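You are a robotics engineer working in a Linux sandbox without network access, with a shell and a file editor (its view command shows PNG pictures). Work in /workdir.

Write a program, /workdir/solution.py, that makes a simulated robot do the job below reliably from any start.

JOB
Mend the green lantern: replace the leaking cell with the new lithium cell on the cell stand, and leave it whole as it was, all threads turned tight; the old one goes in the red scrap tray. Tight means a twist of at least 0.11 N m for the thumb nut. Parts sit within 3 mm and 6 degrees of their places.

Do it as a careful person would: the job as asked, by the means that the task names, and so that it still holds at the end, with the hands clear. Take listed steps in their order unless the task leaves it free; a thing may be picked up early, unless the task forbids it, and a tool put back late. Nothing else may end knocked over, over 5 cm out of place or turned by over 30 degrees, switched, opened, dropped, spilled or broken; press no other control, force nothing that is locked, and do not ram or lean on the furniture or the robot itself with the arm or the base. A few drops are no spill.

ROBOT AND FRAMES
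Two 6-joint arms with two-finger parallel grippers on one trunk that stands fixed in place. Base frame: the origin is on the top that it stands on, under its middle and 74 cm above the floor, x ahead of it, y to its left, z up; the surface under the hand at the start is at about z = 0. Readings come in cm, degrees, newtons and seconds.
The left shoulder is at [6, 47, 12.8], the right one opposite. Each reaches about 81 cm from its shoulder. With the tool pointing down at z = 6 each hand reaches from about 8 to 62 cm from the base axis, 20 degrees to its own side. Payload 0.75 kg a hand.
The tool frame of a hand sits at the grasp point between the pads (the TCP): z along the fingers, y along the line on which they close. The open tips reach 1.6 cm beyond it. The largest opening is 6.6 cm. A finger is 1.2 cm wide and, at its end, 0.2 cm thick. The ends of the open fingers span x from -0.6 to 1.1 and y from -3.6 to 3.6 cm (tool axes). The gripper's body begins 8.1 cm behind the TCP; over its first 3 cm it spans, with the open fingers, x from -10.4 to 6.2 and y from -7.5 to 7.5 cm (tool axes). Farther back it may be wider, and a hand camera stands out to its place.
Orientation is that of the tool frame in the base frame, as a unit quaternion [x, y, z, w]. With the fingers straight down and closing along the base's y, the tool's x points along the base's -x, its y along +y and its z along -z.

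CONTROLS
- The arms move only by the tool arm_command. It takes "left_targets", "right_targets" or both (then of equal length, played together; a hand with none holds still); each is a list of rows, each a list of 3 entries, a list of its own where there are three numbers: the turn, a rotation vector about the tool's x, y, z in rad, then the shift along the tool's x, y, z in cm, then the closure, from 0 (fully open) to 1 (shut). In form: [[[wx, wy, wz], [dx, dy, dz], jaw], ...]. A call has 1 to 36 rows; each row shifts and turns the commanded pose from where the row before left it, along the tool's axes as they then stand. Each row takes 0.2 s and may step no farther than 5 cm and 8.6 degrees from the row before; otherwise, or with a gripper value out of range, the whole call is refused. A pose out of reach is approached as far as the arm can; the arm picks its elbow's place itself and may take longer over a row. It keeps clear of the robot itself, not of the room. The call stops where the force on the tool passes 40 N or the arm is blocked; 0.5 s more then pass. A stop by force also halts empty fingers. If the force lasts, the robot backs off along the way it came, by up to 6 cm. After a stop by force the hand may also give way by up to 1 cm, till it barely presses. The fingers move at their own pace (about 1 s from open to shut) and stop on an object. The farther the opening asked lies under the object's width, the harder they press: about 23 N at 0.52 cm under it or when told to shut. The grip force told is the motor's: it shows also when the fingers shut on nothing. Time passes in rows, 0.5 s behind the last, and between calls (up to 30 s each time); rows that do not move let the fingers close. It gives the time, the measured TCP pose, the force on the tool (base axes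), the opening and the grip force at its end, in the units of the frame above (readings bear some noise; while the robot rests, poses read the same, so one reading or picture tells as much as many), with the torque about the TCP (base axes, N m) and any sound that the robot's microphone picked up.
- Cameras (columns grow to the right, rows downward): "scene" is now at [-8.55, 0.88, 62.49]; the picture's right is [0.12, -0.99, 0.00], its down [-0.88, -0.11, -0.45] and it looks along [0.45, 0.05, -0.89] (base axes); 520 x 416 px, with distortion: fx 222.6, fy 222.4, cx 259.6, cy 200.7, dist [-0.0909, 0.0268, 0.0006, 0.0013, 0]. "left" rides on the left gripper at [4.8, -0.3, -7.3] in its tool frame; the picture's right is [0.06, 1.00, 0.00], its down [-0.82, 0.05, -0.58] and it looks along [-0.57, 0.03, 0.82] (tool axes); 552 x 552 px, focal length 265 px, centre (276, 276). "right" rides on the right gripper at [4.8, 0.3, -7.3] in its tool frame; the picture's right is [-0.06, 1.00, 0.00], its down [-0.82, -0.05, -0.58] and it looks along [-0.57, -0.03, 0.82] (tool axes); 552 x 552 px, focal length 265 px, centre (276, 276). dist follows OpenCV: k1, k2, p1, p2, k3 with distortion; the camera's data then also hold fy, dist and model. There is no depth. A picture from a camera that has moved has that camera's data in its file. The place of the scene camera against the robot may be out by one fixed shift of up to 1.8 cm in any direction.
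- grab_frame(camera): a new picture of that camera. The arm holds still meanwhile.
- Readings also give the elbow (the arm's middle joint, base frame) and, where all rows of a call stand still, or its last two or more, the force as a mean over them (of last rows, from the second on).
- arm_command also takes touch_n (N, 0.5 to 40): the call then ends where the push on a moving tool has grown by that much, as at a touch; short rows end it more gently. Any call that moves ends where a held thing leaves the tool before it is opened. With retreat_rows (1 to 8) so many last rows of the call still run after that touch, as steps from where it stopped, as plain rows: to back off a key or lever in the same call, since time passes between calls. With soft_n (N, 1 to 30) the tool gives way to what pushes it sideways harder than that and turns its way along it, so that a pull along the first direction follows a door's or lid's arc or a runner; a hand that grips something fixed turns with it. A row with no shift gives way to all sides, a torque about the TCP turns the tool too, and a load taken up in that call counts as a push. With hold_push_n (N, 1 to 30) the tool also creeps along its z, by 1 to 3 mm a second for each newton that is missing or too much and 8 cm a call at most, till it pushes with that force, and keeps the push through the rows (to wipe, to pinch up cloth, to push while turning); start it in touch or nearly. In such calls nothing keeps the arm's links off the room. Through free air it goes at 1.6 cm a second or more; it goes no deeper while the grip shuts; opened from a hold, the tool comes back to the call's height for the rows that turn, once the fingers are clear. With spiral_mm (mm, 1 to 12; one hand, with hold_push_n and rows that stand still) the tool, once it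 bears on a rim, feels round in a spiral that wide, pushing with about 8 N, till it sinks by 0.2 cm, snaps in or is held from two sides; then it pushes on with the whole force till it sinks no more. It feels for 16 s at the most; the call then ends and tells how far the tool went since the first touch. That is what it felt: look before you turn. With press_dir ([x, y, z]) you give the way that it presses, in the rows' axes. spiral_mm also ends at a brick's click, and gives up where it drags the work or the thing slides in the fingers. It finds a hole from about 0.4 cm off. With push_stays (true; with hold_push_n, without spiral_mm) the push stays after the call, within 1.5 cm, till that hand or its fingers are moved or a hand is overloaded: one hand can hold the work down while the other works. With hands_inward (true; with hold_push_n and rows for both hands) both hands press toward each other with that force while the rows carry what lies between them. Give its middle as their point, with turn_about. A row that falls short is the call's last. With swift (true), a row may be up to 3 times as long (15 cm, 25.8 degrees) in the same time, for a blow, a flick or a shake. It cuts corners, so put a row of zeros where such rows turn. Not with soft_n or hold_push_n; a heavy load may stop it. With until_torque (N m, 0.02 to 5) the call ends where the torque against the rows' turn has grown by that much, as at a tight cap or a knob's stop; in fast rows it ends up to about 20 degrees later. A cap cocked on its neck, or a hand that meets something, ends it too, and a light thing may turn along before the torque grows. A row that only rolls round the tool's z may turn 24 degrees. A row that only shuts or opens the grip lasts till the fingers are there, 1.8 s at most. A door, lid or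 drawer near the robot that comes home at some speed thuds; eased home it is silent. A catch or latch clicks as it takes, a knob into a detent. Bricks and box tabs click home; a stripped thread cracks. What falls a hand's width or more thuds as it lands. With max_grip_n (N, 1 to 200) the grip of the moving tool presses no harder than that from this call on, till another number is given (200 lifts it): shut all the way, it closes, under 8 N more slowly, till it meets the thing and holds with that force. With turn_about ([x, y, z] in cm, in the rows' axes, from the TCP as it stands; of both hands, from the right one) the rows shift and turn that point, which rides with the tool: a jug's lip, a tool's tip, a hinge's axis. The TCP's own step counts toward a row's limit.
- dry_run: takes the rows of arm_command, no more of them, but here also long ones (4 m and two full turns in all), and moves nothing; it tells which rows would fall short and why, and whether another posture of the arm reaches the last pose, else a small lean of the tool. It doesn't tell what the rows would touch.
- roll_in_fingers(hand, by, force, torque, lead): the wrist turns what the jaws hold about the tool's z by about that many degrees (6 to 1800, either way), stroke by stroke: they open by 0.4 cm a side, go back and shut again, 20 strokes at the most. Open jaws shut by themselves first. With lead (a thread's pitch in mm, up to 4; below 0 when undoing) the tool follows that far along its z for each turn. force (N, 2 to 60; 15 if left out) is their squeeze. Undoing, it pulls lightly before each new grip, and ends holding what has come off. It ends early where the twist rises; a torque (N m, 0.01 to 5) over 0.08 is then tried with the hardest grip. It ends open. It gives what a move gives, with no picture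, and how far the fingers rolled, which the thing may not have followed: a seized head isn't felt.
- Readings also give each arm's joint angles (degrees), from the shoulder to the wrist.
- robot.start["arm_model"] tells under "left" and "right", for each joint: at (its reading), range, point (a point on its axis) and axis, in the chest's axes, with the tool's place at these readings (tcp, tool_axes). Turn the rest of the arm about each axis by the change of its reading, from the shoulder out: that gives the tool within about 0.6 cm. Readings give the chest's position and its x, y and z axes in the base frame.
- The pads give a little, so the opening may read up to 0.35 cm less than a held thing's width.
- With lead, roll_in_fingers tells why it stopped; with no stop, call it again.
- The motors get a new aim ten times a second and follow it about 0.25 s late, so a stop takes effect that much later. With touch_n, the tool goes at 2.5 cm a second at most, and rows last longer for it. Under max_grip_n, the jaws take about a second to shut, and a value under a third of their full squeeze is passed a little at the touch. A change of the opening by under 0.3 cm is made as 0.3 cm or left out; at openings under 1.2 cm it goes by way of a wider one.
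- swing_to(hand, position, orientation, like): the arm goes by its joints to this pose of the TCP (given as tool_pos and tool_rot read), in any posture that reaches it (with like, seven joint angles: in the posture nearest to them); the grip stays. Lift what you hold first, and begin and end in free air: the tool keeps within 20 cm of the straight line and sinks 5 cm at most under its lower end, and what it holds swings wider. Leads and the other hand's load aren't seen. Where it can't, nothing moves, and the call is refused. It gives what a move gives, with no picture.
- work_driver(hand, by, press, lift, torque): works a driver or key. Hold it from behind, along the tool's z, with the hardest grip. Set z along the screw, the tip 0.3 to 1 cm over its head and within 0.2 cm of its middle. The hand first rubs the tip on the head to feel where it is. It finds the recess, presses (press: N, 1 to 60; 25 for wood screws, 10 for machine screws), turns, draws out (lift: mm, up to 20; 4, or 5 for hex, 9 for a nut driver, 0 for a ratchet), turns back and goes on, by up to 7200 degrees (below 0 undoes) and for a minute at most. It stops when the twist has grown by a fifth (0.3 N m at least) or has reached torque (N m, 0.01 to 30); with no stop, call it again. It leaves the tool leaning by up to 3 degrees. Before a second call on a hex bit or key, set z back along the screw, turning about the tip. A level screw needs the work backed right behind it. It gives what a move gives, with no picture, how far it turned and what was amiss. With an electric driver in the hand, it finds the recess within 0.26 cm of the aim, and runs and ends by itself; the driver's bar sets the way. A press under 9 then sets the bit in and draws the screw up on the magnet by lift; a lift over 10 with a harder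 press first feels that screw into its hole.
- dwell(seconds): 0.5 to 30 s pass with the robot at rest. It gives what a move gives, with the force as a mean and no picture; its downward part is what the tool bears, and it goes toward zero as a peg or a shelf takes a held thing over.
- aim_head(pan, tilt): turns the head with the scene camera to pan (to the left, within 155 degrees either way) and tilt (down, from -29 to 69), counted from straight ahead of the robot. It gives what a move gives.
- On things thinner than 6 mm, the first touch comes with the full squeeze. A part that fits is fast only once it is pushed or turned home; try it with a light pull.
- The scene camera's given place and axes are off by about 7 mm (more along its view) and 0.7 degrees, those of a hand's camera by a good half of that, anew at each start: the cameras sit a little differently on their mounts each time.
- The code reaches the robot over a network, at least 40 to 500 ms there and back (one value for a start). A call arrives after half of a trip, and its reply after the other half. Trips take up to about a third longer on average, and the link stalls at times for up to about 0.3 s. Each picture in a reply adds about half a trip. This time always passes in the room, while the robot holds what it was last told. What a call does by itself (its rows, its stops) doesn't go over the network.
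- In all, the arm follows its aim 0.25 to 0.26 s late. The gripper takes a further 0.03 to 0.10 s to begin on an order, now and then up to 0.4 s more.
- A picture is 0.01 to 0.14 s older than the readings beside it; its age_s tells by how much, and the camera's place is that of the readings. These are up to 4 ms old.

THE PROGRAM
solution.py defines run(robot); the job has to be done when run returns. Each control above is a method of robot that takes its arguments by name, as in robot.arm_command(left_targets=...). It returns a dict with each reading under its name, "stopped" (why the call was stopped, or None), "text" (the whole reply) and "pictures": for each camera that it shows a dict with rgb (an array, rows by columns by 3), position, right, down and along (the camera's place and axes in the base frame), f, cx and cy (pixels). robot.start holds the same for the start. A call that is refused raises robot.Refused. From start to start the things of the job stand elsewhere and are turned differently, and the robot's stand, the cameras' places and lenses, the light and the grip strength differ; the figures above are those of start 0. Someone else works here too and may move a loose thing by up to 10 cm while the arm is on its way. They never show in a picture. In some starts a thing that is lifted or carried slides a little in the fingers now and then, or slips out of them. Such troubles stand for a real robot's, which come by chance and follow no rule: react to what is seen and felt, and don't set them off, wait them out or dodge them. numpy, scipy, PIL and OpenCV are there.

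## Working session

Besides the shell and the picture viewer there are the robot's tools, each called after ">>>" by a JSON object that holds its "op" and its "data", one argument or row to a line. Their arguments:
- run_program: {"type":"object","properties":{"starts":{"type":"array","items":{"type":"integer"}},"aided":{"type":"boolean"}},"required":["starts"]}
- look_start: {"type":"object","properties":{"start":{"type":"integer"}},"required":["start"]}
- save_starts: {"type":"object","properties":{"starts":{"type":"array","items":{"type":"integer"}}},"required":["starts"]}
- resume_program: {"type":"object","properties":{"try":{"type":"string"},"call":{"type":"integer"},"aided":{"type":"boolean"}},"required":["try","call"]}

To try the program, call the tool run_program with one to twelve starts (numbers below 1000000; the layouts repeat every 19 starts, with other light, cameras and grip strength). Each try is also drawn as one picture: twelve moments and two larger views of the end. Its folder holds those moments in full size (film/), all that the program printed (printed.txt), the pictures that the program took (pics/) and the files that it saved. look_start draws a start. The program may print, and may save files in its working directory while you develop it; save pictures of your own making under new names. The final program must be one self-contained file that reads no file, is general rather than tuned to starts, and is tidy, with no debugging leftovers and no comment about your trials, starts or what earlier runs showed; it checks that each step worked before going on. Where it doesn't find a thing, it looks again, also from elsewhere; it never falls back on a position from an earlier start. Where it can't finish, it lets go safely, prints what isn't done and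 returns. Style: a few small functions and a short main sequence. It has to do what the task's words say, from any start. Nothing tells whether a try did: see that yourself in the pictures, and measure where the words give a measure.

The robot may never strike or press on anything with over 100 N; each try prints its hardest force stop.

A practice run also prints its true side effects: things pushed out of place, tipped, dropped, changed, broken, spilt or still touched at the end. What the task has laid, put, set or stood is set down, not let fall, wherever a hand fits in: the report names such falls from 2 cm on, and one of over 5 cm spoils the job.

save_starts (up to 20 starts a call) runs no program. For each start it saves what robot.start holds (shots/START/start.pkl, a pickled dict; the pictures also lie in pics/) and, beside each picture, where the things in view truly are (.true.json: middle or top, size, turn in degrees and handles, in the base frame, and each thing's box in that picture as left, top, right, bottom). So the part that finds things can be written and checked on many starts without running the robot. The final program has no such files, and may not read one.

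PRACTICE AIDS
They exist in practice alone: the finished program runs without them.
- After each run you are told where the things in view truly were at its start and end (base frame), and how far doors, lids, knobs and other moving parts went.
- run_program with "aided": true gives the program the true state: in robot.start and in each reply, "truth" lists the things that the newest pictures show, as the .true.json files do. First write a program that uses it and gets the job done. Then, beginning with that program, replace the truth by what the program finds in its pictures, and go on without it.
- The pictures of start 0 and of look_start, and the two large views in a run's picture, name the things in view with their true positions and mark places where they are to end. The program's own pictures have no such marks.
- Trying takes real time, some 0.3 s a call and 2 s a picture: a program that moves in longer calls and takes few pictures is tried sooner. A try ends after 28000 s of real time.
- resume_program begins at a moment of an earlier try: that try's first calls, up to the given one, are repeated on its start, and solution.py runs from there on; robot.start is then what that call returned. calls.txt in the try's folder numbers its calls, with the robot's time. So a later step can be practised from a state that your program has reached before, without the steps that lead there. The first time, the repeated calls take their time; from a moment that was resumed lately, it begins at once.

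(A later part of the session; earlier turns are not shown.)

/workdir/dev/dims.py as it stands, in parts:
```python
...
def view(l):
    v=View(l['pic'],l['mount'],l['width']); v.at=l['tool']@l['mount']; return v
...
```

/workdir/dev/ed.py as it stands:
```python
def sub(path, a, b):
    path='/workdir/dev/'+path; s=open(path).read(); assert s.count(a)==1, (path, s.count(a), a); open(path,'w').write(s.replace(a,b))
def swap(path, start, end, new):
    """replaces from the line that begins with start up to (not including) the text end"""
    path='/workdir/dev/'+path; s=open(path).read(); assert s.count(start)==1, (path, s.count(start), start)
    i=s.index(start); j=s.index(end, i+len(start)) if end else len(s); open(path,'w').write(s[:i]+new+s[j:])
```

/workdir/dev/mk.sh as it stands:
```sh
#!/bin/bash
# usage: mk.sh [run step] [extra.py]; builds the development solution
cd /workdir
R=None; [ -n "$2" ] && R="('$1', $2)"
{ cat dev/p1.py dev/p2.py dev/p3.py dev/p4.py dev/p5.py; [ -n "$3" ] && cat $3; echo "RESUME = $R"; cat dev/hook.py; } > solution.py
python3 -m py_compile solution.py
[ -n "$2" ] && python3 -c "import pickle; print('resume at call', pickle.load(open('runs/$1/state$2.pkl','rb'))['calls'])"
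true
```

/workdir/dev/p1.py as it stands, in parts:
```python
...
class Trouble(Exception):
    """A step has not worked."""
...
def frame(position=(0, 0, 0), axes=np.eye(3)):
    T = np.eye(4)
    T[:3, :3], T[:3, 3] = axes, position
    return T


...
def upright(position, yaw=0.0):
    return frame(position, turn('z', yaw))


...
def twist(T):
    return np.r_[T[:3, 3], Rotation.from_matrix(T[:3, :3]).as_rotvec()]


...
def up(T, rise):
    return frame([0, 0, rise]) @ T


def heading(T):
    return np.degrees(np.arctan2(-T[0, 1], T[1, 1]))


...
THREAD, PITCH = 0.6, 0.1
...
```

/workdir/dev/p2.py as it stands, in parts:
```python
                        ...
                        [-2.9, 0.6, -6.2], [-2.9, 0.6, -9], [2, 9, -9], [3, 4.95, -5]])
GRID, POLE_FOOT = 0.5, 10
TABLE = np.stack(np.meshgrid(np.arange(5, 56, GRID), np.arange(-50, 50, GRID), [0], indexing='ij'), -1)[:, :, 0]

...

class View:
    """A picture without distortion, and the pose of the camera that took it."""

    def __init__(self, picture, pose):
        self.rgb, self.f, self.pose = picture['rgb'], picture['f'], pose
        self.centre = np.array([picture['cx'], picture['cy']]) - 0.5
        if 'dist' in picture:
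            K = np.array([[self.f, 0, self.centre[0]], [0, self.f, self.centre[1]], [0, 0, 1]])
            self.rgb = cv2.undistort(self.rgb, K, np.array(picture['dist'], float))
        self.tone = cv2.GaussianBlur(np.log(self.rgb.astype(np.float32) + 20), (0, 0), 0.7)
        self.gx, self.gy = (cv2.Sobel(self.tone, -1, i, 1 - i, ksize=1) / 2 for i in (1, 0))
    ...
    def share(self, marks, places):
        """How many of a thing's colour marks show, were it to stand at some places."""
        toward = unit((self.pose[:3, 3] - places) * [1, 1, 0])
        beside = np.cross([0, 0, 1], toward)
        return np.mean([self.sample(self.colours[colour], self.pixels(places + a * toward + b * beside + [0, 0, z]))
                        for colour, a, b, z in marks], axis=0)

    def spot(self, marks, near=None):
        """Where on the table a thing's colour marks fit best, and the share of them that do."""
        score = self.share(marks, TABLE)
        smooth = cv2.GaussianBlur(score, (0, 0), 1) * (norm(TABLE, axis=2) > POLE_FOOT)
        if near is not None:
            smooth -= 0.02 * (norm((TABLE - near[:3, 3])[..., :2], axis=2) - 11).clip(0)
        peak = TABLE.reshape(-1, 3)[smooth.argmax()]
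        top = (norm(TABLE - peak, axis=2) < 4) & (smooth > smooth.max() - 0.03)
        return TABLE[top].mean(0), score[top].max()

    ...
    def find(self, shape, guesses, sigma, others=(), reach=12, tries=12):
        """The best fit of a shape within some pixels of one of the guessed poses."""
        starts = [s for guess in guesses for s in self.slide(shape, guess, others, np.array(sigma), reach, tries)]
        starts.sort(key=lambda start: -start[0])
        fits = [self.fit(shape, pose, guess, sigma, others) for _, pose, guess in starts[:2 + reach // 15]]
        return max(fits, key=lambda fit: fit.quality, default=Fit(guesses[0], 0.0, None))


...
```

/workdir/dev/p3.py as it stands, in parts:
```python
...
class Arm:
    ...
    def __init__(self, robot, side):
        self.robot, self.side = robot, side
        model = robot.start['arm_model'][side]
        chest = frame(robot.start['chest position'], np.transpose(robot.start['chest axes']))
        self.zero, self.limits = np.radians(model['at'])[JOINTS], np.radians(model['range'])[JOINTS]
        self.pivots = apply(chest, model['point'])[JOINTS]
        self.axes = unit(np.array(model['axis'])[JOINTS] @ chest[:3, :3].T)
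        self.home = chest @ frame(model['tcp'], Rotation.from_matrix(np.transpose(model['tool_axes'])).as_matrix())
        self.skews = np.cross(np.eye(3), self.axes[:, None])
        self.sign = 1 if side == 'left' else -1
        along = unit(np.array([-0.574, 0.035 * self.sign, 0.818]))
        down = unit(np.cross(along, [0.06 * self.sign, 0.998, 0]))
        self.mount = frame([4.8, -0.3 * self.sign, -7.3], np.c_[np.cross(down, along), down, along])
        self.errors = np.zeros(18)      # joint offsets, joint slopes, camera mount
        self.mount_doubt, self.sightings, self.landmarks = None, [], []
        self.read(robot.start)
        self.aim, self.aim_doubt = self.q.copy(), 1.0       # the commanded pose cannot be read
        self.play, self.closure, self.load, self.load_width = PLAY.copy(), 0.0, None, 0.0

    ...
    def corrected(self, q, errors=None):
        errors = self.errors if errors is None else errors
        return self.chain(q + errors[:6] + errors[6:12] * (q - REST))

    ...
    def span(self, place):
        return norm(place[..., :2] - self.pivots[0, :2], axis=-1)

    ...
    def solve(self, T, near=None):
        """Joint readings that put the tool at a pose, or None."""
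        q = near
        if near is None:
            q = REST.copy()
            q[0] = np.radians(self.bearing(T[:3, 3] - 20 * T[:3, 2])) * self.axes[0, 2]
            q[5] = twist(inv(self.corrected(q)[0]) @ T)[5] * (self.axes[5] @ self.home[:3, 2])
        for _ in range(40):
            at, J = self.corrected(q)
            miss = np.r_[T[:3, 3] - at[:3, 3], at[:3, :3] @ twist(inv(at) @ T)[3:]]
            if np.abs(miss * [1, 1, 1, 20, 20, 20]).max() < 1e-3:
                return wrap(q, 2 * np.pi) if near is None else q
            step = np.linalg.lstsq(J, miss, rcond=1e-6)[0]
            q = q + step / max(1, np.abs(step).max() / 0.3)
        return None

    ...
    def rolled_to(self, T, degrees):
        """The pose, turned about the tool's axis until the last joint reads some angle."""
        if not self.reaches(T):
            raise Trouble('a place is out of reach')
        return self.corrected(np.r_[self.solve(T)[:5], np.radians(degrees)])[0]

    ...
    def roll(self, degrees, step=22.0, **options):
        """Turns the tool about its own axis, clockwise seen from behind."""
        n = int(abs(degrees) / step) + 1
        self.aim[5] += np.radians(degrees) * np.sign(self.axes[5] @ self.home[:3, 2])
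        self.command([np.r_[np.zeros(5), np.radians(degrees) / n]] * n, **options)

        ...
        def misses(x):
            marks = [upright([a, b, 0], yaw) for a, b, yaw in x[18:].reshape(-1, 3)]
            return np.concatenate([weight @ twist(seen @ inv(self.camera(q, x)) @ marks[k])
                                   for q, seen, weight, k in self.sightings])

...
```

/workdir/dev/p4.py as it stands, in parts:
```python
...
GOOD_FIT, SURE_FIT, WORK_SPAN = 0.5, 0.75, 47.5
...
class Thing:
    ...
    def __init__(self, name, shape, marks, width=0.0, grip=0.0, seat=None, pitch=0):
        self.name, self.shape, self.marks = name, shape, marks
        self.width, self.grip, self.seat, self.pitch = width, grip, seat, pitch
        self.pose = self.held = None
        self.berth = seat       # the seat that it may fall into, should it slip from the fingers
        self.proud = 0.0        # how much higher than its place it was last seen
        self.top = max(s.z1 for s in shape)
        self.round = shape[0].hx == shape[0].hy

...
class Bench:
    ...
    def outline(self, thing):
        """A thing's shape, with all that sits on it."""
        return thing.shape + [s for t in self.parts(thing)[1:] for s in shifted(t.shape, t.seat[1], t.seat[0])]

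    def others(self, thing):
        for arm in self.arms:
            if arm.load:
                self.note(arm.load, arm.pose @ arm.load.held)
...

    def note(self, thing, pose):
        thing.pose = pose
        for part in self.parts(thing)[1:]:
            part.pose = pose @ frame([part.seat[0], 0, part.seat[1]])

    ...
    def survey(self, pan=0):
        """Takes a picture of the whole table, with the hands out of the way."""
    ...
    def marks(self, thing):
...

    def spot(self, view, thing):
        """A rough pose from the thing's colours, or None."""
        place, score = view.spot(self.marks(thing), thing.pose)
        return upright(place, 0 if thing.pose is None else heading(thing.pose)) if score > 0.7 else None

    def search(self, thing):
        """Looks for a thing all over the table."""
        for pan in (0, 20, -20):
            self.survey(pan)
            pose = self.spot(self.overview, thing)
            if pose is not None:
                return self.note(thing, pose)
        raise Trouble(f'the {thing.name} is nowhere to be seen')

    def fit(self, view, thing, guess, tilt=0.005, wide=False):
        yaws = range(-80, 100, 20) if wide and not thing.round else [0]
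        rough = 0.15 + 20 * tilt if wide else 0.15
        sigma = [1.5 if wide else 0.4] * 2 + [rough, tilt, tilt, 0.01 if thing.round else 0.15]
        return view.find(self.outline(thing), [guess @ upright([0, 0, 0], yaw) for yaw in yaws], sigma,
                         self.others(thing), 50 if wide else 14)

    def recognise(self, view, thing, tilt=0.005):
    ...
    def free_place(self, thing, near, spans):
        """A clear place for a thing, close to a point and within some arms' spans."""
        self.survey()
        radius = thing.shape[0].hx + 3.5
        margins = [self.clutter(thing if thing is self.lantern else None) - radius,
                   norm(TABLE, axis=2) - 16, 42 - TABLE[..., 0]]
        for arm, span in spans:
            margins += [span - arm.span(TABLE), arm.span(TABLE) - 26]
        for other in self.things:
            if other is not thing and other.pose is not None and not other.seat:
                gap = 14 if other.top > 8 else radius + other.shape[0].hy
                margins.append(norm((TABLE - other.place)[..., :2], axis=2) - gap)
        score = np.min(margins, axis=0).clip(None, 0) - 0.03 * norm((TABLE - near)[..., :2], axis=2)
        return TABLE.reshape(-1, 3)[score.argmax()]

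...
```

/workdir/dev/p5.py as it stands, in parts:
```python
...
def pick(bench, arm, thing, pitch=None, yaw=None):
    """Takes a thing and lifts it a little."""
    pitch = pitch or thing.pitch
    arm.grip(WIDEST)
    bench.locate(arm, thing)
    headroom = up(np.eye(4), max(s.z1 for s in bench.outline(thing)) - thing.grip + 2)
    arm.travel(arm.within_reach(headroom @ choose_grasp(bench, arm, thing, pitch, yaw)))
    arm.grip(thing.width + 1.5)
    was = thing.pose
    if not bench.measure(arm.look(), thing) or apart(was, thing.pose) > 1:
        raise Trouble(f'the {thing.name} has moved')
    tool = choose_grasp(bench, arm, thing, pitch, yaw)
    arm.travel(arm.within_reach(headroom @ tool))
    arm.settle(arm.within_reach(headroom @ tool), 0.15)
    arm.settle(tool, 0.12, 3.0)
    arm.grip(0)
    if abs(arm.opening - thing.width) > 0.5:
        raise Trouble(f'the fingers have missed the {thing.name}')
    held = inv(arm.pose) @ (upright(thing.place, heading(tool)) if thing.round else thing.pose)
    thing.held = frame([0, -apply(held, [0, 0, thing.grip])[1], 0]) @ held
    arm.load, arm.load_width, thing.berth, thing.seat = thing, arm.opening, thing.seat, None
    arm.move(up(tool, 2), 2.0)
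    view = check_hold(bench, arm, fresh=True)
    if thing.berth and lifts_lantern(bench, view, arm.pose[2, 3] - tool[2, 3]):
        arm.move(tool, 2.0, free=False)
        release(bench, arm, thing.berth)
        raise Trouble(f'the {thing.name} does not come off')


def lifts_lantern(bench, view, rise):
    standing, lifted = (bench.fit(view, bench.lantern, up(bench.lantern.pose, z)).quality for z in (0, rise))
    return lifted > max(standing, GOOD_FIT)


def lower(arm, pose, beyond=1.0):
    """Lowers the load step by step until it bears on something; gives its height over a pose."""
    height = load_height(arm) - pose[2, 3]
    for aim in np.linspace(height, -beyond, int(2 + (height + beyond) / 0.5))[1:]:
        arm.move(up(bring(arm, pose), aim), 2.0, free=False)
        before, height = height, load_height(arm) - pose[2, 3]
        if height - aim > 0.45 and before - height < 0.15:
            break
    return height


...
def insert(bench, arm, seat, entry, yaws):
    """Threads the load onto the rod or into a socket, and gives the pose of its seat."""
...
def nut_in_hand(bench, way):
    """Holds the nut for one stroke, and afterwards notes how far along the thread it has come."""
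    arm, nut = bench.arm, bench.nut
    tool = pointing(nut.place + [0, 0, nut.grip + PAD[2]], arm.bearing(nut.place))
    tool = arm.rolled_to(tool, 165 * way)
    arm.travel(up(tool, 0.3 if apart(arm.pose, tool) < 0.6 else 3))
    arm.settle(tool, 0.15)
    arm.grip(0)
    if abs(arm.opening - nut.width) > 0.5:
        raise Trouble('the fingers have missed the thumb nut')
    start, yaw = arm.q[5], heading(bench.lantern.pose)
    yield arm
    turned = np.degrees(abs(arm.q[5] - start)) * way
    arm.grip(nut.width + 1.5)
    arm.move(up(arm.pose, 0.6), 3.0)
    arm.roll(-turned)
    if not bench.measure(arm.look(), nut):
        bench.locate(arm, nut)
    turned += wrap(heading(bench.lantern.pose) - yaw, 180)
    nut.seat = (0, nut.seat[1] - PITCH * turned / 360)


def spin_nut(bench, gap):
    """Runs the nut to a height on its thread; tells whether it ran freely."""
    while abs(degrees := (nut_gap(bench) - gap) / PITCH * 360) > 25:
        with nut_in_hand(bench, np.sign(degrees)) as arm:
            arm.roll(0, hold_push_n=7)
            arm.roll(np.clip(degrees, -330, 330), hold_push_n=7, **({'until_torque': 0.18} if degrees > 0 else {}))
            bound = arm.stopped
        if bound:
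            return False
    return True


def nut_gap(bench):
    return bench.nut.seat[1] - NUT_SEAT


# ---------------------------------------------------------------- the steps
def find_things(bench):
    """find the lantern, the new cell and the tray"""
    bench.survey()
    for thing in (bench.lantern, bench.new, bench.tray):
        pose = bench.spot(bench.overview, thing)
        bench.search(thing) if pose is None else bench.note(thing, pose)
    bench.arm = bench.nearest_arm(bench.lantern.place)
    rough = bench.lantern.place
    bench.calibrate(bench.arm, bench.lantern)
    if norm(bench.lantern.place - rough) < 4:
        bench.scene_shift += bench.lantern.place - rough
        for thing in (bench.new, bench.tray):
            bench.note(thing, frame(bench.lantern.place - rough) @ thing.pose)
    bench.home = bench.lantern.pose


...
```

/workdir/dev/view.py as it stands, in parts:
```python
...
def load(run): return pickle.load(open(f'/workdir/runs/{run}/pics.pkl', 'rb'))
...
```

```bash
cd /workdir && cp -r dev /tmp/dev_bak_031 && cat dev/ed.py dev/sum.py dev/lg.sh dev/x_probe.py; ls runs | tail -15; grep -n "spot" runs/031_start49/log.txt | head -20; python3 -c "
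import pickle
s=pickle.load(open('shots/0/start.pkl','rb'))
for side in ('left','right'):
    m=s['arm_model'][side]; print(side, m['at'], m['range'], m['axis'], m['point'], m['tool_axes'])
"
```

```text
def sub(path, a, b):
    path='/workdir/dev/'+path; s=open(path).read(); assert s.count(a)==1, (path, s.count(a), a); open(path,'w').write(s.replace(a,b))
def swap(path, start, end, new):
    """replaces from the line that begins with start up to (not including) the text end"""
    path='/workdir/dev/'+path; s=open(path).read(); assert s.count(start)==1, (path, s.count(start), start)
    i=s.index(start); j=s.index(end, i+len(start)) if end else len(s); open(path,'w').write(s[:i]+new+s[j:])
"""usage: sum.py prefix: one line a run, from the last truth that the program saw"""
import sys, glob, re, pickle, numpy as np
for d in sorted(sum((glob.glob(f'/workdir/runs/{p}_start*') for p in sys.argv[1:]), []), key=lambda d: int(d.split('start')[1])):
    L = open(d + '/log.txt').read().split('\n'); step = None; notes = []
    for l in L:
        if '=== step' in l: step = l.split()[3]
        if 'TROUBLE' in l or 'CRASH' in l or '!!' in l: notes.append(f'[{step}@{l.split()[0]}] ' + ' '.join(l.split()[1:]).replace('TROUBLE ', '')[:70])
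    print(d.split('/')[-1], L[-2].split()[0], *notes, sep=' | ')
#!/bin/bash
# usage: lg.sh run nth-trouble lines-before [lines-after]
f=/workdir/runs/$1/log.txt; n=$(grep -n "TROUBLE\|CRASH" $f | sed -n "${2}p" | cut -d: -f1)
sed -n "$((n-$3)),$((n+${4:-0}))p" $f | cut -c1-200 | sed 's/  */ /g'
def probe(bench):
    """probe"""
    arm, old = bench.arm, bench.old
    arm.grip(WIDEST); bench.locate(arm, old)
    yaw = heading(choose_grasp(bench, arm, old, 0, None))
    for opening in (3.3, 2.4):
        arm.grip(opening)
        for pitch in (-8, -4, 0, 4, 8, 14):
            tool = gripping(old, old.pose, yaw, pitch)
            if not arm.reaches(tool): print('no', pitch); continue
            arm.travel(up(tool, 2.6)); arm.settle(up(tool, 1.4), 0.08)
            zs = []
            for dz in (0.9, 0.4, -0.1, -0.6, -1.0):
                arm.move(up(tool, dz), 2.0, free=False); zs.append(arm.pose[2, 3] - tool[2, 3] - dz)
                if zs[-1] > 0.7: break
            rod = apply(inv(arm.pose) @ bench.lantern.pose, [0, 0, ROD_TOP])
            print(opening, pitch, np.round(zs, 2), 'rod in tool', rod.round(2), 'z', arm.pose[2, 3].round(2))
            arm.move(up(tool, 2.6), 3.0, free=False)
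    raise SystemExit
STEPS[5] = probe
030_start44
030_start45
030_start46
031_start41
031_start45
031_start47
031_start48
031_start49
031_start50
031_start51
031_start52
031_start53
031_start54
031_start55
031_start56
4:   4     spot [32.17  3.33  0.  ] 0.83
5:   4     spot [13.93 45.57  0.  ] 0.92
6:   4     spot [ 32.24 -25.09   0.  ] 0.88
416: 401     spot [ 9.63 34.83  0.  ] 0.33
421: 404     spot [12.15 34.86  0.  ] 0.33
425: 408     spot [13.33 44.    0.  ] 0.83
429: 411     spot [18.88 47.53  0.  ] 0.42
434: 414     spot [ 9.4  34.93  0.  ] 0.33
439: 417     spot [11.3  34.66  0.  ] 0.33
443: 421     spot [13.33 44.    0.  ] 0.83
447: 424     spot [ 5.12 49.    0.  ] 0.58
452: 427     spot [ 8.73 34.72  0.  ] 0.33
478: 450     spot [18.48 46.64  0.  ] 0.42
483: 453     spot [11.6  34.61  0.  ] 0.33
487: 457     spot [13.33 44.    0.  ] 0.83
491: 460     spot [17.32 49.05  0.  ] 0.5
496: 463     spot [ 8.81 34.67  0.  ] 0.33
501: 466     spot [11.56 34.6   0.  ] 0.33
505: 470     spot [13.33 44.    0.  ] 0.83
509: 473     spot [18.64 47.57  0.  ] 0.42
left [60.3, 18.07, 0.01, 54.94, 0.03, 107.8, 60.23] [[-175.0, 175.0], [-104.0, 70.0], [0.0, 0.0], [2.0, 178.0], [-175.0, 175.0], [-105.0, 126.0], [-175.0, 175.0]] [[0.0, 0.0, -1.0], [0.8686, 0.4955, 0.0], [0.0, 0.0, 0.0], [0.8686, 0.4955, 0.0], [-0.4739, 0.8307, -0.2922], [0.8687, 0.4954, -0.0005], [0.0074, -0.012, 0.9999]] [[6.0, 47.0, -4.8], [6.0, 47.0, 0.0], [6.0, 47.0, 0.0], [13.42, 34.0, 26.68], [22.89, 17.39, 32.52], [27.63, 9.08, 35.44], [27.55, 9.21, 24.97]] [[-1.0, 0.0004, 0.0066], [0.0005, 0.9999, 0.012], [-0.0066, 0.012, -0.9999]]
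right [50.14, 8.58, 0.0, 68.55, -0.01, 103.7, 50.16] [[-175.0, 175.0], [-104.0, 70.0], [0.0, 0.0], [2.0, 178.0], [-175.0, 175.0], [-105.0, 126.0], [-175.0, 175.0]] [[0.0, 0.0, 1.0], [-0.7676, 0.6409, 0.0], [0.0, 0.0, 0.0], [-0.7676, 0.6409, 0.0], [0.6248, 0.7483, 0.2227], [-0.7676, 0.641, -0.0002], [-0.0092, -0.0113, -0.9999]] [[6.0, -47.0, -4.8], [6.0, -47.0, 0.0], [6.0, -47.0, 0.0], [12.64, -39.04, 28.78], [25.14, -24.08, 33.23], [31.39, -16.6, 35.46], [31.29, -16.71, 24.99]] [[-1.0, 0.0013, 0.0084], [0.0012, 0.9999, -0.0113], [-0.0084, -0.0113, -0.9999]]
```

View /workdir/runs/031_start49/pics/006_scene.png

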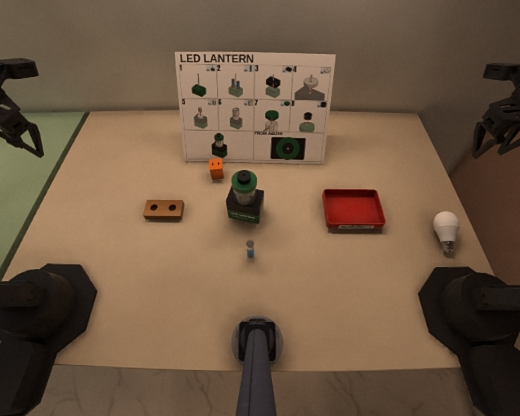

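```bash
cd /workdir && ls runs/031_start48 && cat runs/031_start48/printed.txt | head -20 && dev/lg.sh 031_start48 1 25 30
```

```text
calls.txt
film
film.png
log.txt
pics
pics.pkl
printed.txt
solution.py
state0.pkl
state1.pkl
state2.pkl
state3.pkl
state4.pkl
state5.pkl
state6.pkl
state7.pkl
Trying to put the cover back with all that stands on it: the cover cannot be made out.
Trying to put the cover back with all that stands on it: the cover cannot be made out.
Trying to put the cover back with all that stands on it: the cover cannot be made out.
Trying to put the cover back with all that stands on it: the cover cannot be made out.
Not done: put the cover back with all that stands on it; put the thumb nut on the rod; turn the thumb nut tight; stand the lantern where it was.
 402 spot [35.58 14.92 0. ] 0.5
 402 measure lantern False [33.6 11.2 0. ] 85.45 None proud -0.07 true [36.5, 12.4] z0.0 yaw -94.0 tilt 0
 402 measure cover False [33.6 11.2 4.2] 85.45 [0. 4.2] proud 0.02 true [22.2, 14.5] z0.0 yaw -62.0 tilt 0
 403 l move [33.6 11.2 19.5] err [-0.13 -0.08 0.04] [0. 0. 0.2] F [0.1, 0.9, -0.9] w 6.59
 405 fit #66 n12 q 0.2 [34.43 11.3 0.15] d [0.83 0.1 0.15] yaw 83.48 lean 0.7
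 405 fit #66 n12 wide q 0.39 [36.83 11.82 -0.23] d [ 3.23 0.62 -0.23] yaw 85.13 lean 0.48
 405 spot [43.11 10.54 0. ] 0.5
 405 measure lantern False [33.6 11.2 0. ] 85.45 None proud -0.07 true [36.5, 12.4] z0.0 yaw -94.0 tilt 0
 405 measure cover False [33.6 11.2 4.2] 85.45 [0. 4.2] proud 0.02 true [22.2, 14.5] z0.0 yaw -62.0 tilt 0
 406 l move [32.01 47. 25. ] err [-0. 0.04 -0.1 ] [ 0.2 -0.2 -0.2] F [0.8, 0.3, 0.3] w 6.59
 407 r move [ 32.01 -47. 25. ] err [-0.04 0. -0.03] [0.1 0. 0.1] F [-0.5, -1.4, -0.8] w 6.59
 409 spot [33.6 11.2 0. ] 0.83
 410 l move [33.6 11.2 19.5] err [-0.08 0.07 0.16] [-0.1 0.1 -0. ] F [0.9, -0.1, 0.3] w 6.59
 412 fit #67 n12 q 0.2 [33.92 11.99 0. ] d [0.32 0.79 0. ] yaw 87.1 lean 0.04
 412 fit #67 n12 wide q 0.4 [36.67 11.75 0.04] d [3.07 0.55 0.04] yaw 85.01 lean 0.89
 412 spot [37. 13.38 0. ] 0.75
 412 fit #67 n12 wide q 0.47 [36.86 11.87 -0.63] d [-0.14 -1.5 -0.63] yaw 85.15 lean 0.74
 412 measure lantern False [33.6 11.2 0. ] 85.45 None proud -0.07 true [36.5, 12.4] z0.0 yaw -94.0 tilt 0
 412 measure cover False [33.6 11.2 4.2] 85.45 [0. 4.2] proud 0.02 true [22.2, 14.5] z0.0 yaw -62.0 tilt 0
 413 l move [33.6 11.2 19.5] err [ 0.04 -0.07 -0.03] [ 0.1 -0.1 -0. ] F [-0.4, -2.3, 0.3] w 6.59
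 415 fit #68 n12 q 0.19 [34.92 11.24 -0.15] d [ 1.32 0.04 -0.15] yaw 85.09 lean 0.68
 415 fit #68 n12 wide q 0.44 [36.86 11.83 -0.49] d [ 3.26 0.63 -0.49] yaw 84.79 lean 0.55
 415 spot [35.56 14.62 0. ] 0.5
 415 measure lantern False [33.6 11.2 0. ] 85.45 None proud -0.07 true [36.5, 12.4] z0.0 yaw -94.0 tilt 0
 415 measure cover False [33.6 11.2 4.2] 85.45 [0. 4.2] proud 0.02 true [22.2, 14.5] z0.0 yaw -62.0 tilt 0
 415 TROUBLE the cover cannot be made out
 416 l grip 8.09 -> 6.59 0.1 [33.65 11.15 19.46]
 417 l move [33.65 11.15 19.5 ] err [-0.04 0.04 0.06] [0. 0.2 0. ] F [1.4, -1.8, 1.0] w 6.59
 418 r grip 8.09 -> 6.59 0.1 [ 31.95 -47.02 25.06]
 419 r move [ 31.95 -47.02 25.06] err [ 0. -0. 0.01] [ 0. -0. 0.] F [0.3, 0.1, -0.8] w 6.59
 419 === step 7 fit_cover clock 920.9
 420 l move [33.6 11.2 19.5] err [ 0.04 0.04 -0.09] [-0.1 0.1 0. ] F [2.3, -3.3, 1.4] w 6.59
 422 fit #69 n12 q 0.21 [34.82 11.45 -0.09] d [ 1.22 0.25 -0.09] yaw 85.33 lean 0.32
 422 fit #69 n12 wide q 0.41 [36.76 11.85 0.08] d [3.16 0.65 0.08] yaw 85.2 lean 0.74
 422 spot [35.7 14.9 0. ] 0.58
 422 measure lantern False [33.6 11.2 0. ] 85.45 None proud -0.07 true [36.5, 12.4] z0.0 yaw -94.0 tilt 0
 422 measure cover False [33.6 11.2 4.2] 85.45 [0. 4.2] proud 0.02 true [22.2, 14.5] z0.0 yaw -62.0 tilt 0
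 423 l move [33.6 11.2 19.5] err [ 0.02 -0.03 0.05] [ 0.1 -0.1 0.1] F [2.3, -2.5, 2.2] w 6.59
 425 fit #70 n12 q 0.25 [34.53 11.14 -0.08] d [ 0.93 -0.06 -0.08] yaw 82.37 lean 0.63
 425 fit #70 n12 wide q 0.41 [36.81 11.84 -0.24] d [ 3.21 0.64 -0.24] yaw 85.04 lean 0.56
 425 spot [43.38 10.75 0. ] 0.5
 425 measure lantern False [33.6 11.2 0. ] 85.45 None proud -0.07 true [36.5, 12.4] z0.0 yaw -94.0 tilt 0
 425 measure cover False [33.6 11.2 4.2] 85.45 [0. 4.2] proud 0.02 true [22.2, 14.5] z0.0 yaw -62.0 tilt 0
 426 l move [32.01 47. 25. ] err [ 0.02 -0.06 -0.19] [ 0.2 0. -0.1] F [0.4, -0.5, -0.8] w 6.59
 427 r move [ 32.01 -47. 25. ] err [0.07 0.08 0.03] [-0.2 -0.2 -0.2] F [0.0, -1.0, -0.2] w 6.59
 429 spot [33.38 11. 0. ] 0.75
 430 l move [33.38 11. 19.5 ] err [ 0.08 -0.03 -0.06] [0. 0.4 0. ] F [-0.5, -0.9, -0.3] w 6.59
 432 fit #71 n12 q 0.13 [33.92 11.6 -0.05] d [ 0.54 0.6 -0.05] yaw 98.12 lean 0.07
 432 fit #71 n12 wide q 0.27 [35.86 11.81 -0.15] d [ 2.49 0.81 -0.15] yaw 85.91 lean 0.48
 432 spot [37. 13.25 0. ] 0.67
 432 measure lantern False [33.38 11. 0. ] 85.45 None proud -0.07 true [36.5, 12.4] z0.0 yaw -94.0 tilt 0
 432 measure cover False [33.38 11. 4.2 ] 85.45 [0. 4.2] proud 0.02 true [22.2, 14.5] z0.0 yaw -62.0 tilt 0
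 433 l move [33.38 11. 19.5 ] err [ 0. -0.03 -0.27] [-0.1 0.2 0.2] F [0.6, -0.7, -1.0] w 6.59
 435 fit #72 n12 q 0.18 [34.71 10.73 -0.19] d [ 1.34 -0.27 -0.19] yaw 81.92 lean 0.31
 435 fit #72 n12 wide q 0.44 [36.87 11.83 -0.51] d [ 3.49 0.83 -0.51] yaw 84.95 lean 0.77
 435 spot [35.3 14.9 0. ] 0.5
```

```bash
cd /workdir && n=$(grep -n "step 7" runs/031_start48/log.txt | head -1 | cut -d: -f1); sed -n "$n,$((n+100))p" runs/031_start48/log.txt | cut -c1-190 | sed 's/  */ /g' | grep -v " fit #"; python3 - <<'E'
import pickle
P=pickle.load(open('/workdir/runs/031_start48/pics.pkl','rb'))
for t in P[-1]['truth']: print({k:v for k,v in t.items() if k!='box'})
E
```

```text
 313 === step 7 fit_cover clock 691.3
 314 l move [36.72 11.88 19.5 ] err [-0.11 0.09 0.16] [-0. -0.1 -0. ] F [0.0, -0.1, -0.3] w 3.26
 316 measure lantern True [36.74 11.86 0. ] 85.2 None proud -0.1 true [36.5, 12.4] z0.0 yaw -94.0 tilt 0
 317 l move [36.74 11.86 19. ] err [-0.02 0.09 -0.12] [ 0.1 -0.1 -0.2] F [-0.9, 0.5, -1.5] w 3.26
 320 l move [36.72 11.95 19.5 ] err [-0.02 -0.01 0.06] [-0. -0.1 -0. ] F [-1.7, 1.0, -1.5] w 3.26
 321 l move [36.74 11.86 19. ] err [-0.01 -0.07 -0.19] [ 0.1 0.2 -0. ] F [0.6, -1.0, -0.2] w 3.26
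 324 l move [36.74 11.79 19.5 ] err [-0.05 -0.01 -0.15] [0.1 0. 0. ] F [-0.9, -1.1, -1.1] w 3.26
 325 l move [36.74 11.86 19. ] err [0.1 0.1 0.26] [ 0.2 0. -0.1] F [0.9, -1.2, -0.1] w 3.26
 327 pinpoint [36.82 11.9 0. ] 85.07 true [36.5, 12.4] z0.0 yaw -94.0 tilt 0
 328 l grip 6.6 -> 6.57 0.1 [36.81 11.96 19.26]
 329 l move [22.53 13.84 19.5 ] err [-0.02 0.08 0.19] [-0.2 -0.3 0. ] F [0.4, -1.0, 0.7] w 6.57
 331 measure cover True [22.5 13.83 0. ] 116.28 None proud 0.0 true [22.3, 14.2] z0.0 yaw -63.0 tilt 0
 332 l move [22.61 13.61 12.7 ] err [-0. 0.02 0.08] [-0.1 -0.1 -0. ] F [-0.9, 0.1, -0.7] w 6.57
 333 l grip 7.1 -> 6.57 0.1 [22.61 13.62 12.8 ]
 335 measure cover True [22.5 13.87 0. ] 116.41 None proud 0.02 true [22.3, 14.2] z0.0 yaw -63.0 tilt 0
 336 l move [22.61 13.65 12.7 ] err [-0.05 -0.01 -0.03] [-0. -0.1 0.1] F [-0.2, 0.3, -1.0] w 6.57
 337 l move [22.61 13.65 12.7 ] err [-0.03 -0.01 -0.08] [0. 0.2 0.1] F [0.6, 1.2, -1.0] w 6.57
 338 l move [22.61 13.65 3.5 ] err [ 0.12 -0.11 0.09] [ 0.1 -0. -0.3] F [-0.7, 0.4, 0.2] w 6.57
 339 l move [22.61 13.65 3.5 ] err [ 0.02 -0. -0.02] [-0. 0.1 0.3] F [0.3, -1.9, -0.6] w 6.57
 340 l grip 0 -> 5.49 29.0 [22.62 13.66 3.5 ]
 341 l move [22.61 13.65 5.5 ] err [-0.05 0.18 -0.29] [-0. 0.5 -0.1] F [-1.0, 1.4, -3.4] w 5.49
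 343 hold cover [0.23 0. 0.85] axis [ 0.13 -0.05] true [22.3, 14.4] z1.7 yaw -62.0 tilt 0 est [22.44 14.03 3.5 ] z 1.8 w 5.49
 344 l move [22.55 13.81 19.94] err [-0.04 0.06 -0.05] [ 0. -0.2 0.1] F [-0.3, 0.3, -2.4] w 5.35
 345 l move [36.41 7.49 19.94] err [0.04 0.07 0.06] [ 0.1 0.1 -0.1] F [0.2, -0.1, -1.4] w 5.35
 349 hold cover [0.23 0. 0.85] axis [ 0.13 -0.05] true [22.2, 14.5] z0.0 yaw -62.0 tilt 0 est [36.46 7.78 18.27] z 16.57 w 5.35
 349 hold cover [0.23 0. 0.85] axis [ 0.13 -0.05] true [22.2, 14.5] z0.0 yaw -62.0 tilt 0 est [36.46 7.78 18.27] z 16.57 w 5.35
 350 l move [36.8 11.68 19.95] err [-0.02 -0.07 -0.17] [ 0.2 -0.1 -0.2] F [-0.2, -0.1, -1.9] w 5.35
 351 l move [36.8 11.68 18.55] err [ 0.09 -0.13 -0.04] [-0. -0.3 -0.1] F [2.6, -3.1, 0.9] w 5.35
 352 l move [36.8 11.68 18.55] err [-0.13 0.05 -0.11] [0.3 0. 0. ] F [1.8, -1.7, 0.0] w 5.35
 353 l move [36.8 11.68 16.75] err [-0.04 -0. 0.2 ] [-0. -0.2 -0. ] F [-2.7, 2.7, -2.2] w 5.35
 357 hold cover [0.23 0. 0.85] axis [ 0.13 -0.05] true [22.2, 14.5] z0.0 yaw -62.0 tilt 0 est [36.8 11.88 15.24] z 13.54 w 5.35
 357 hold cover [0.23 0. 0.85] axis [ 0.13 -0.05] true [22.2, 14.5] z0.0 yaw -62.0 tilt 0 est [36.8 11.88 15.24] z 13.54 w 5.35
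 358 l move [36.8 11.68 16.15] err [ 0.03 -0.03 -0.01] [-0.1 -0. 0. ] F [2.4, -3.3, 1.5] w 5.35
 359 l PUSH [36.8 11.68 15.69] err [-0.01 -0.01 0.09] [-0. -0.1 0. ] F [0.4, 0.1, 0.1] w 5.35
 360 l PUSH [36.8 11.68 15.24] err [-0.07 0.08 -0.09] [0. 0.1 0. ] F [-0.9, 2.2, -1.5] w 5.35
 361 l PUSH [36.8 11.68 14.79] err [-0.06 0.08 0.08] [-0. 0. 0.] F [-2.4, 3.3, -1.8] w 5.35
 362 l PUSH [36.8 11.68 14.35] err [-0.03 -0.05 0.13] [ 0.1 -0.1 -0. ] F [-1.1, 0.5, -1.4] w 5.35
 363 l PUSH [36.8 11.68 13.98] err [-0.09 0.09 0.02] [ 0.2 0.1 -0. ] F [-1.5, 2.2, -1.6] w 5.35
 364 l PUSH [36.8 11.68 13.49] err [-0.03 0.05 0.1 ] [ 0.1 0.1 -0. ] F [-0.7, 0.1, -0.5] w 5.35
 365 l PUSH [36.8 11.68 12.99] err [0.02 0.01 0.18] [-0.1 -0.1 -0. ] F [-0.1, 0.0, -0.8] w 5.35
 366 l PUSH [36.8 11.68 12.5 ] err [-0.06 0.06 0.05] [ 0.1 0. -0. ] F [-1.6, 1.8, -1.0] w 5.35
 367 l PUSH [36.8 11.68 12.01] err [-0.01 0.01 0.22] [-0.1 -0. 0. ] F [-0.3, 1.2, -1.4] w 5.35
 368 l PUSH [36.8 11.68 11.51] err [ 0.01 -0.02 0.13] [ 0.1 -0.1 -0.1] F [0.1, -0.4, 0.1] w 5.35
 369 l PUSH [36.8 11.68 11.02] err [0. 0.02 0.17] [-0.2 -0.1 0. ] F [-0.7, 1.6, -1.1] w 5.35
 370 l PUSH [36.8 11.68 10.53] err [-0.03 0.02 0.21] [ 0.1 -0.1 -0.1] F [-0.1, 0.2, -0.7] w 5.35
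 371 l PUSH [36.8 11.68 10.03] err [-0.04 0.03 0.21] [-0. -0.2 -0.1] F [-0.3, -0.3, -0.3] w 5.35
 372 l PUSH [36.8 11.68 9.54] err [-0.01 0.05 0.1 ] [-0.1 -0.1 -0. ] F [-0.1, 0.0, -1.4] w 5.35
 373 l PUSH [36.8 11.68 9.05] err [-0.02 0.05 0.07] [ 0. -0. -0.] F [-1.8, 0.6, -1.2] w 5.35
 377 hold cover [0.23 0. 0.85] axis [ 0.13 -0.05] true [22.2, 14.5] z0.0 yaw -62.0 tilt 0 est [36.83 11.93 7.41] z 5.71 w 5.35
 377 hold cover [0.23 0. 0.85] axis [ 0.13 -0.05] true [22.2, 14.5] z0.0 yaw -62.0 tilt 0 est [36.83 11.93 7.41] z 5.71 w 5.35
 378 l move [36.8 11.68 8.85] err [-0.01 0.04 0.09] [-0.1 -0.1 -0. ] F [-1.5, 1.6, -0.9] w 5.35
 379 l PUSH [36.8 11.68 8.54] err [-0.09 0.09 -0.04] [0.1 0. 0. ] F [-2.7, 1.3, -1.9] w 5.35
 380 l PUSH [36.8 11.68 8.14] err [-0.02 0.03 0.1 ] [ 0.1 -0. -0. ] F [-1.2, 1.5, -1.5] w 5.35
 381 l PUSH [36.8 11.68 7.74] err [-0.02 0.05 0.16] [-0. -0.1 -0. ] F [-0.1, -0.1, -0.2] w 5.35
 382 l PUSH [36.8 11.68 7.35] err [-0.03 0.06 0.13] [-0.1 -0. 0. ] F [-1.6, 2.1, -1.9] w 5.35
 383 l PUSH [36.77 11.74 7.48] err [-0.05 0.03 0.07] [0.1 0.1 0. ] F [-1.2, 1.9, -2.3] w 5.35
 384 l grip 7.1 -> 6.59 0.1 [36.71 11.74 7.56]
 385 l move [36.77 11.74 17.18] err [-0. 0.14 -0.07] [-0. 0. 0.1] F [-0.1, 0.3, 0.2] w 6.59
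 386 l move [36.76 11.87 19.5 ] err [0.01 0.06 0.04] [ 0.2 0.1 -0.1] F [-2.8, 3.6, -2.7] w 6.59
 387 l move [36.82 11.9 19.5 ] err [ 0.02 0.02 -0.06] [-0. -0.1 0.1] F [2.3, -1.1, -0.3] w 6.59
 389 spot [36.75 13.25 0. ] 0.67
 389 measure lantern True [36.65 11.79 0. ] 85.45 None proud -0.07 true [36.5, 12.4] z0.0 yaw -94.0 tilt 0
 389 measure cover False [36.65 11.79 4.2 ] 85.45 [0. 4.2] proud 0.02 true [22.2, 14.5] z0.0 yaw -62.0 tilt 0
 390 l move [36.65 11.79 19.5 ] err [-0.02 -0.06 0.28] [0.3 0. 0.2] F [1.0, -1.0, 0.0] w 6.59
 392 spot [35.98 13.94 0. ] 0.42
 392 measure lantern False [36.65 11.79 0. ] 85.45 None proud -0.07 true [36.5, 12.4] z0.0 yaw -94.0 tilt 0
 392 measure cover False [36.65 11.79 4.2 ] 85.45 [0. 4.2] proud 0.02 true [22.2, 14.5] z0.0 yaw -62.0 tilt 0
 393 l move [32.01 47. 25. ] err [-0.03 0.05 -0.04] [ 0.5 -0.3 -0.3] F [-0.4, -0.7, 0.5] w 6.59
 394 r move [ 32.01 -47. 25. ] err [-0.05 -0.03 0.13] [ 0.1 -0.2 0.1] F [0.7, -0.2, -0.1] w 6.59
 396 spot [33.6 11.2 0. ] 0.83
 397 l move [33.6 11.2 19.5] err [ 0. 0.06 -0.1 ] [-0.1 0.3 -0.1] F [-1.1, 0.5, -0.6] w 6.59
 399 spot [37.17 13.33 0. ] 0.75
 399 measure lantern False [33.6 11.2 0. ] 85.45 None proud -0.07 true [36.5, 12.4] z0.0 yaw -94.0 tilt 0
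 399 measure cover False [33.6 11.2 4.2] 85.45 [0. 4.2] proud 0.02 true [22.2, 14.5] z0.0 yaw -62.0 tilt 0
 400 l move [33.6 11.2 19.5] err [-0.11 -0.06 0.02] [-0. -0. 0.] F [1.3, -2.4, 1.2] w 6.59
 402 spot [35.58 14.92 0. ] 0.5
 402 measure lantern False [33.6 11.2 0. ] 85.45 None proud -0.07 true [36.5, 12.4] z0.0 yaw -94.0 tilt 0
 402 measure cover False [33.6 11.2 4.2] 85.45 [0. 4.2] proud 0.02 true [22.2, 14.5] z0.0 yaw -62.0 tilt 0
 403 l move [33.6 11.2 19.5] err [-0.13 -0.08 0.04] [0. 0. 0.2] F [0.1, 0.9, -0.9] w 6.59
 405 spot [43.11 10.54 0. ] 0.5
 405 measure lantern False [33.6 11.2 0. ] 85.45 None proud -0.07 true [36.5, 12.4] z0.0 yaw -94.0 tilt 0
 405 measure cover False [33.6 11.2 4.2] 85.45 [0. 4.2] proud 0.02 true [22.2, 14.5] z0.0 yaw -62.0 tilt 0
{'name': 'lantern base', 'centre': [36.5, 12.4, 7.6], 'size': [8.4, 5.6, 15.2], 'yaw': -94.0, 'tilt': 0, 'foot_top_z': [0.0, 15.2]}
{'name': 'lithium cell', 'centre': [36.5, 10.4, 3.8], 'size': [1.8, 1.8, 6.6], 'yaw': -80.0, 'tilt': 0, 'foot_top_z': [0.5, 7.1]}
{'name': 'cell cover', 'centre': [22.2, 14.5, 1.7], 'size': [8.4, 5.6, 3.4], 'yaw': -62.0, 'tilt': 0, 'foot_top_z': [0.0, 3.4]}
{'name': 'reflector disc', 'centre': [22.1, 14.5, 3.9], 'size': [4.5, 4.5, 1.0], 'yaw': -62.0, 'tilt': 0, 'foot_top_z': [3.4, 4.4]}
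{'name': 'diode tower', 'centre': [21.7, 14.5, 6.1], 'size': [2.2, 2.2, 3.3], 'yaw': -60.0, 'tilt': 0, 'foot_top_z': [4.4, 7.7]}
{'name': 'lantern globe', 'centre': [22.2, 14.4, 5.9], 'size': [5.4, 5.3, 5.0], 'yaw': -63.0, 'tilt': 0, 'foot_top_z': [3.4, 8.4]}
{'name': 'lantern hood', 'centre': [36.6, 12.5, 8.1], 'size': [5.8, 5.8, 2.0], 'yaw': -95.0, 'tilt': 0, 'foot_top_z': [7.1, 9.1]}
{'name': 'thumb nut', 'centre': [28.2, 16.5, 0.8], 'size': [3.0, 3.0, 1.6], 'yaw': -130.0, 'tilt': 0, 'foot_top_z': [0.0, 1.6]}
{'name': 'leaking cell', 'centre': [33.2, 0.1, 3.7], 'size': [1.8, 1.8, 6.6], 'yaw': 146.0, 'tilt': 0, 'foot_top_z': [0.4, 7.0]}
{'name': 'red scrap tray', 'top': [36.3, -0.5, 0.4], 'size': [14.0, 10.0], 'yaw': 5.0}
{'name': 'travel adapter', 'centre': [45.0, 17.0, 2.3], 'size': [3.6, 4.0, 4.6], 'yaw': -82.0, 'tilt': 0, 'foot_top_z': [0.0, 4.6]}
{'name': 'scrap tray', 'centre': [36.3, -0.5, 1.4], 'size': [15.0, 11.0, 2.8], 'yaw': 5.0, 'tilt': 0, 'foot_top_z': [0.0, 2.8]}
{'name': 'light bulb', 'centre': [25.0, -43.0, 2.9], 'size': [10.5, 5.8, 5.8], 'yaw': -8.0, 'tilt': 0, 'foot_top_z': [0.0, 5.8]}
{'name': 'cell stand', 'centre': [32.0, 30.0, 1.0], 'size': [10.0, 5.0, 2.0], 'yaw': -90.0, 'tilt': 0, 'foot_top_z': [0.0, 2.0]}
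{'name': 'leaflet', 'centre': [61.2, 1.7, 13.3], 'size': [42.0, 19.3, 26.5], 'yaw': -96.0, 'tilt': 0, 'foot_top_z': [0.0, 26.5]}
```

```bash
cd /workdir && cat > /tmp/e1.py <<'E'
import sys; sys.path.insert(0,'/workdir/dev')
from ed import *
# 1. sense of the last joint
sub('p3.py', """        self.sign = 1 if side == 'left' else -1
""", """        self.sign = 1 if side == 'left' else -1
        self.roll_sign = np.sign(self.axes[5] @ self.home[:3, 2])
""")
sub('p3.py', "q[5] = twist(inv(self.corrected(q)[0]) @ T)[5] * (self.axes[5] @ self.home[:3, 2])", "q[5] = twist(inv(self.corrected(q)[0]) @ T)[5] * self.roll_sign")
sub('p3.py', "self.aim[5] += np.radians(degrees) * np.sign(self.axes[5] @ self.home[:3, 2])", "self.aim[5] += np.radians(degrees) * self.roll_sign")
sub('p3.py', '''"""The pose, turned about the tool's axis until the last joint reads some angle."""''', '''"""The pose, with the last joint rolled clockwise from the middle of its range by some angle."""''')
sub('p3.py', "np.r_[self.solve(T)[:5], np.radians(degrees)]", "np.r_[self.solve(T)[:5], np.radians(degrees) * self.roll_sign]")
sub('p5.py', "tool = arm.rolled_to(tool, 165 * way)", "tool = arm.rolled_to(tool, -165 * way)")
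sub('p5.py', "turned = np.degrees(abs(arm.q[5] - start)) * way", "turned = np.degrees(arm.q[5] - start) * arm.roll_sign")
swap('p5.py', "def spin_nut(bench, gap):", "def nut_gap", '''def spin_nut(bench, gap):
    """Runs the nut to a height on its thread; tells whether it ran freely."""
    for _ in range(15):
        degrees = (nut_gap(bench) - gap) / PITCH * 360
        if abs(degrees) < 25:
            return True
        with nut_in_hand(bench, np.sign(degrees)) as arm:
            arm.roll(0, hold_push_n=7)
            arm.roll(np.clip(degrees, -330, 330), hold_push_n=7, **({'until_torque': 0.18} if degrees > 0 else {}))
            bound = arm.stopped
        if bound:
            return False
    raise Trouble('the thumb nut does not turn')


''')
# 2. lifted lantern
sub('p5.py', "if thing.berth and lifts_lantern(", "if thing is bench.nut and thing.berth and lifts_lantern(")
swap('p5.py', "def lifts_lantern(", "def lower(", '''def lifts_lantern(bench, view, rise):
    lantern = bench.lantern
    standing, lifted = (view.find(bench.outline(lantern), [up(lantern.pose, z)], [0.1, 0.1, 0.1, 0.002, 0.002, 0.02],
                                  bench.others(lantern), 4, 1).quality for z in (0, rise))
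    return lifted > max(standing + 0.1, GOOD_FIT)


''')
# 3. spots
swap('p2.py', "    def spot(self, marks, near=None):", "        peak =", '''    def spot(self, marks, doubt):
        """Where on the table a thing's colour marks fit best, less some doubt, and the share of them that do."""
        score = self.share(marks, TABLE)
        smooth = cv2.GaussianBlur(score, (0, 0), 1) - doubt
''')
sub('p2.py', "GRID, POLE_FOOT = 0.5, 10\n", "GRID = 0.5\n")
sub('p2.py', """

class View:""", """

def distances(place):
    return norm((TABLE - place)[..., :2], axis=2)


class View:""")
sub('p2.py', "top = (norm(TABLE - peak, axis=2) < 4) &", "top = (distances(peak) < 4) &")
swap('p4.py', "    def spot(self, view, thing):", "    def fit(self, view, thing, guess", '''    def spot(self, view, thing):
        """A rough pose from the thing's colours, or None."""
        doubt = 1.0 * (distances(0) < 10) + sum(arm.span(TABLE) < 14 for arm in self.arms)
        doubt += 0.25 * np.any([distances(place) < 3 for place in thing.misses], axis=0)
        if thing.last_seen is not None:
            doubt += 0.02 * (distances(thing.last_seen) - 11).clip(0)
        place, score = view.spot(self.marks(thing), doubt)
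        return upright(place, 0 if thing.pose is None else heading(thing.pose)) if score > 0.7 else None

    def search(self, thing):
        """Looks for a thing all over the table."""
        if thing.pose is not None:
            thing.misses.append(thing.place)
        for pan in (0, 20, -20):
            self.survey(pan)
            pose = self.spot(self.overview, thing)
            if pose is not None:
                return self.note(thing, pose, sure=False)
        raise Trouble(f'the {thing.name} is nowhere to be seen')

''')
sub('p4.py', """    def note(self, thing, pose):
        thing.pose = pose
""", """    def note(self, thing, pose, sure=True):
        thing.pose = pose
        if sure:
            thing.last_seen, thing.misses = thing.place, []
""")
sub('p4.py', """        self.pose = self.held = None
""", """        self.pose = self.held = self.last_seen = None
        self.misses = []        # where it has been looked for in vain since
""")
sub('p4.py', "norm(TABLE, axis=2) - 16, 42", "distances(0) - 16, 42")
sub('p4.py', "margins.append(norm((TABLE - other.place)[..., :2], axis=2) - gap)", "margins.append(distances(other.place) - gap)")
sub('p4.py', "0.03 * norm((TABLE - near)[..., :2], axis=2)", "0.03 * distances(near)")
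sub('p5.py', "bench.search(thing) if pose is None else bench.note(thing, pose)", "bench.search(thing) if pose is None else bench.note(thing, pose, sure=False)")
sub('p5.py', "bench.note(thing, frame(bench.lantern.place - rough) @ thing.pose)", "thing.pose = frame(bench.lantern.place - rough) @ thing.pose")
E
python3 /tmp/e1.py && dev/mk.sh && grep -n "POLE_FOOT" dev/p*.py; grep -n "rolled_to\|q7" /tmp/dev_bak_027/p5.py | head; grep -n "roll" runs/031_start47/log.txt | head -8 | cut -c1-170
```

```text
103: 117   l roll 0 {'hold_push_n': 7} q7 -164.8 [34.94 11.72 16.4 ] F [0.2, -1.6, 7.2] T [ 0.08  0.17 -0.08] 2.75
104: 118   l roll -330.0 {'hold_push_n': 7} q7 164.2 [34.95 11.37 16.4 ] F [3.4, -4.9, 8.1] T [ 0.02 -0.1  -0.03] 2.69
107: 121   l roll 329.0 {} q7 -162.9 [35.   11.75 16.87] F [-0.5, 1.6, -0.7] T [-0.07 -0.03 -0.01] 4.49
116: 127   l roll 0 {'hold_push_n': 7} q7 -164.8 [35.04 11.41 16.19] F [-0.1, -1.6, 0.5] T [0.17 0.02 0.03] 2.79
117: 128   l roll -330.0 {'hold_push_n': 7} q7 164.5 [35.19 11.16 16.23] F [4.8, -5.3, 6.9] T [ 0.13  0.07 -0.05] 2.69
120: 131   l roll 329.3 {} q7 -162.9 [35.05 11.45 16.69] F [0.2, 0.2, 0.1] T [-0.04 -0.06 -0.01] 4.49
128: 137   l roll 0 {'hold_push_n': 7} q7 -164.7 [35.32 10.94 16.42] F [3.0, -3.0, 1.6] T [0.03 0.19 0.03] 2.82
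129: 138   l roll -330.0 {'hold_push_n': 7} q7 164.4 [35.32 10.75 16.48] F [1.3, -2.5, 7.4] T [-0.1   0.11 -0.02] 2.72
```

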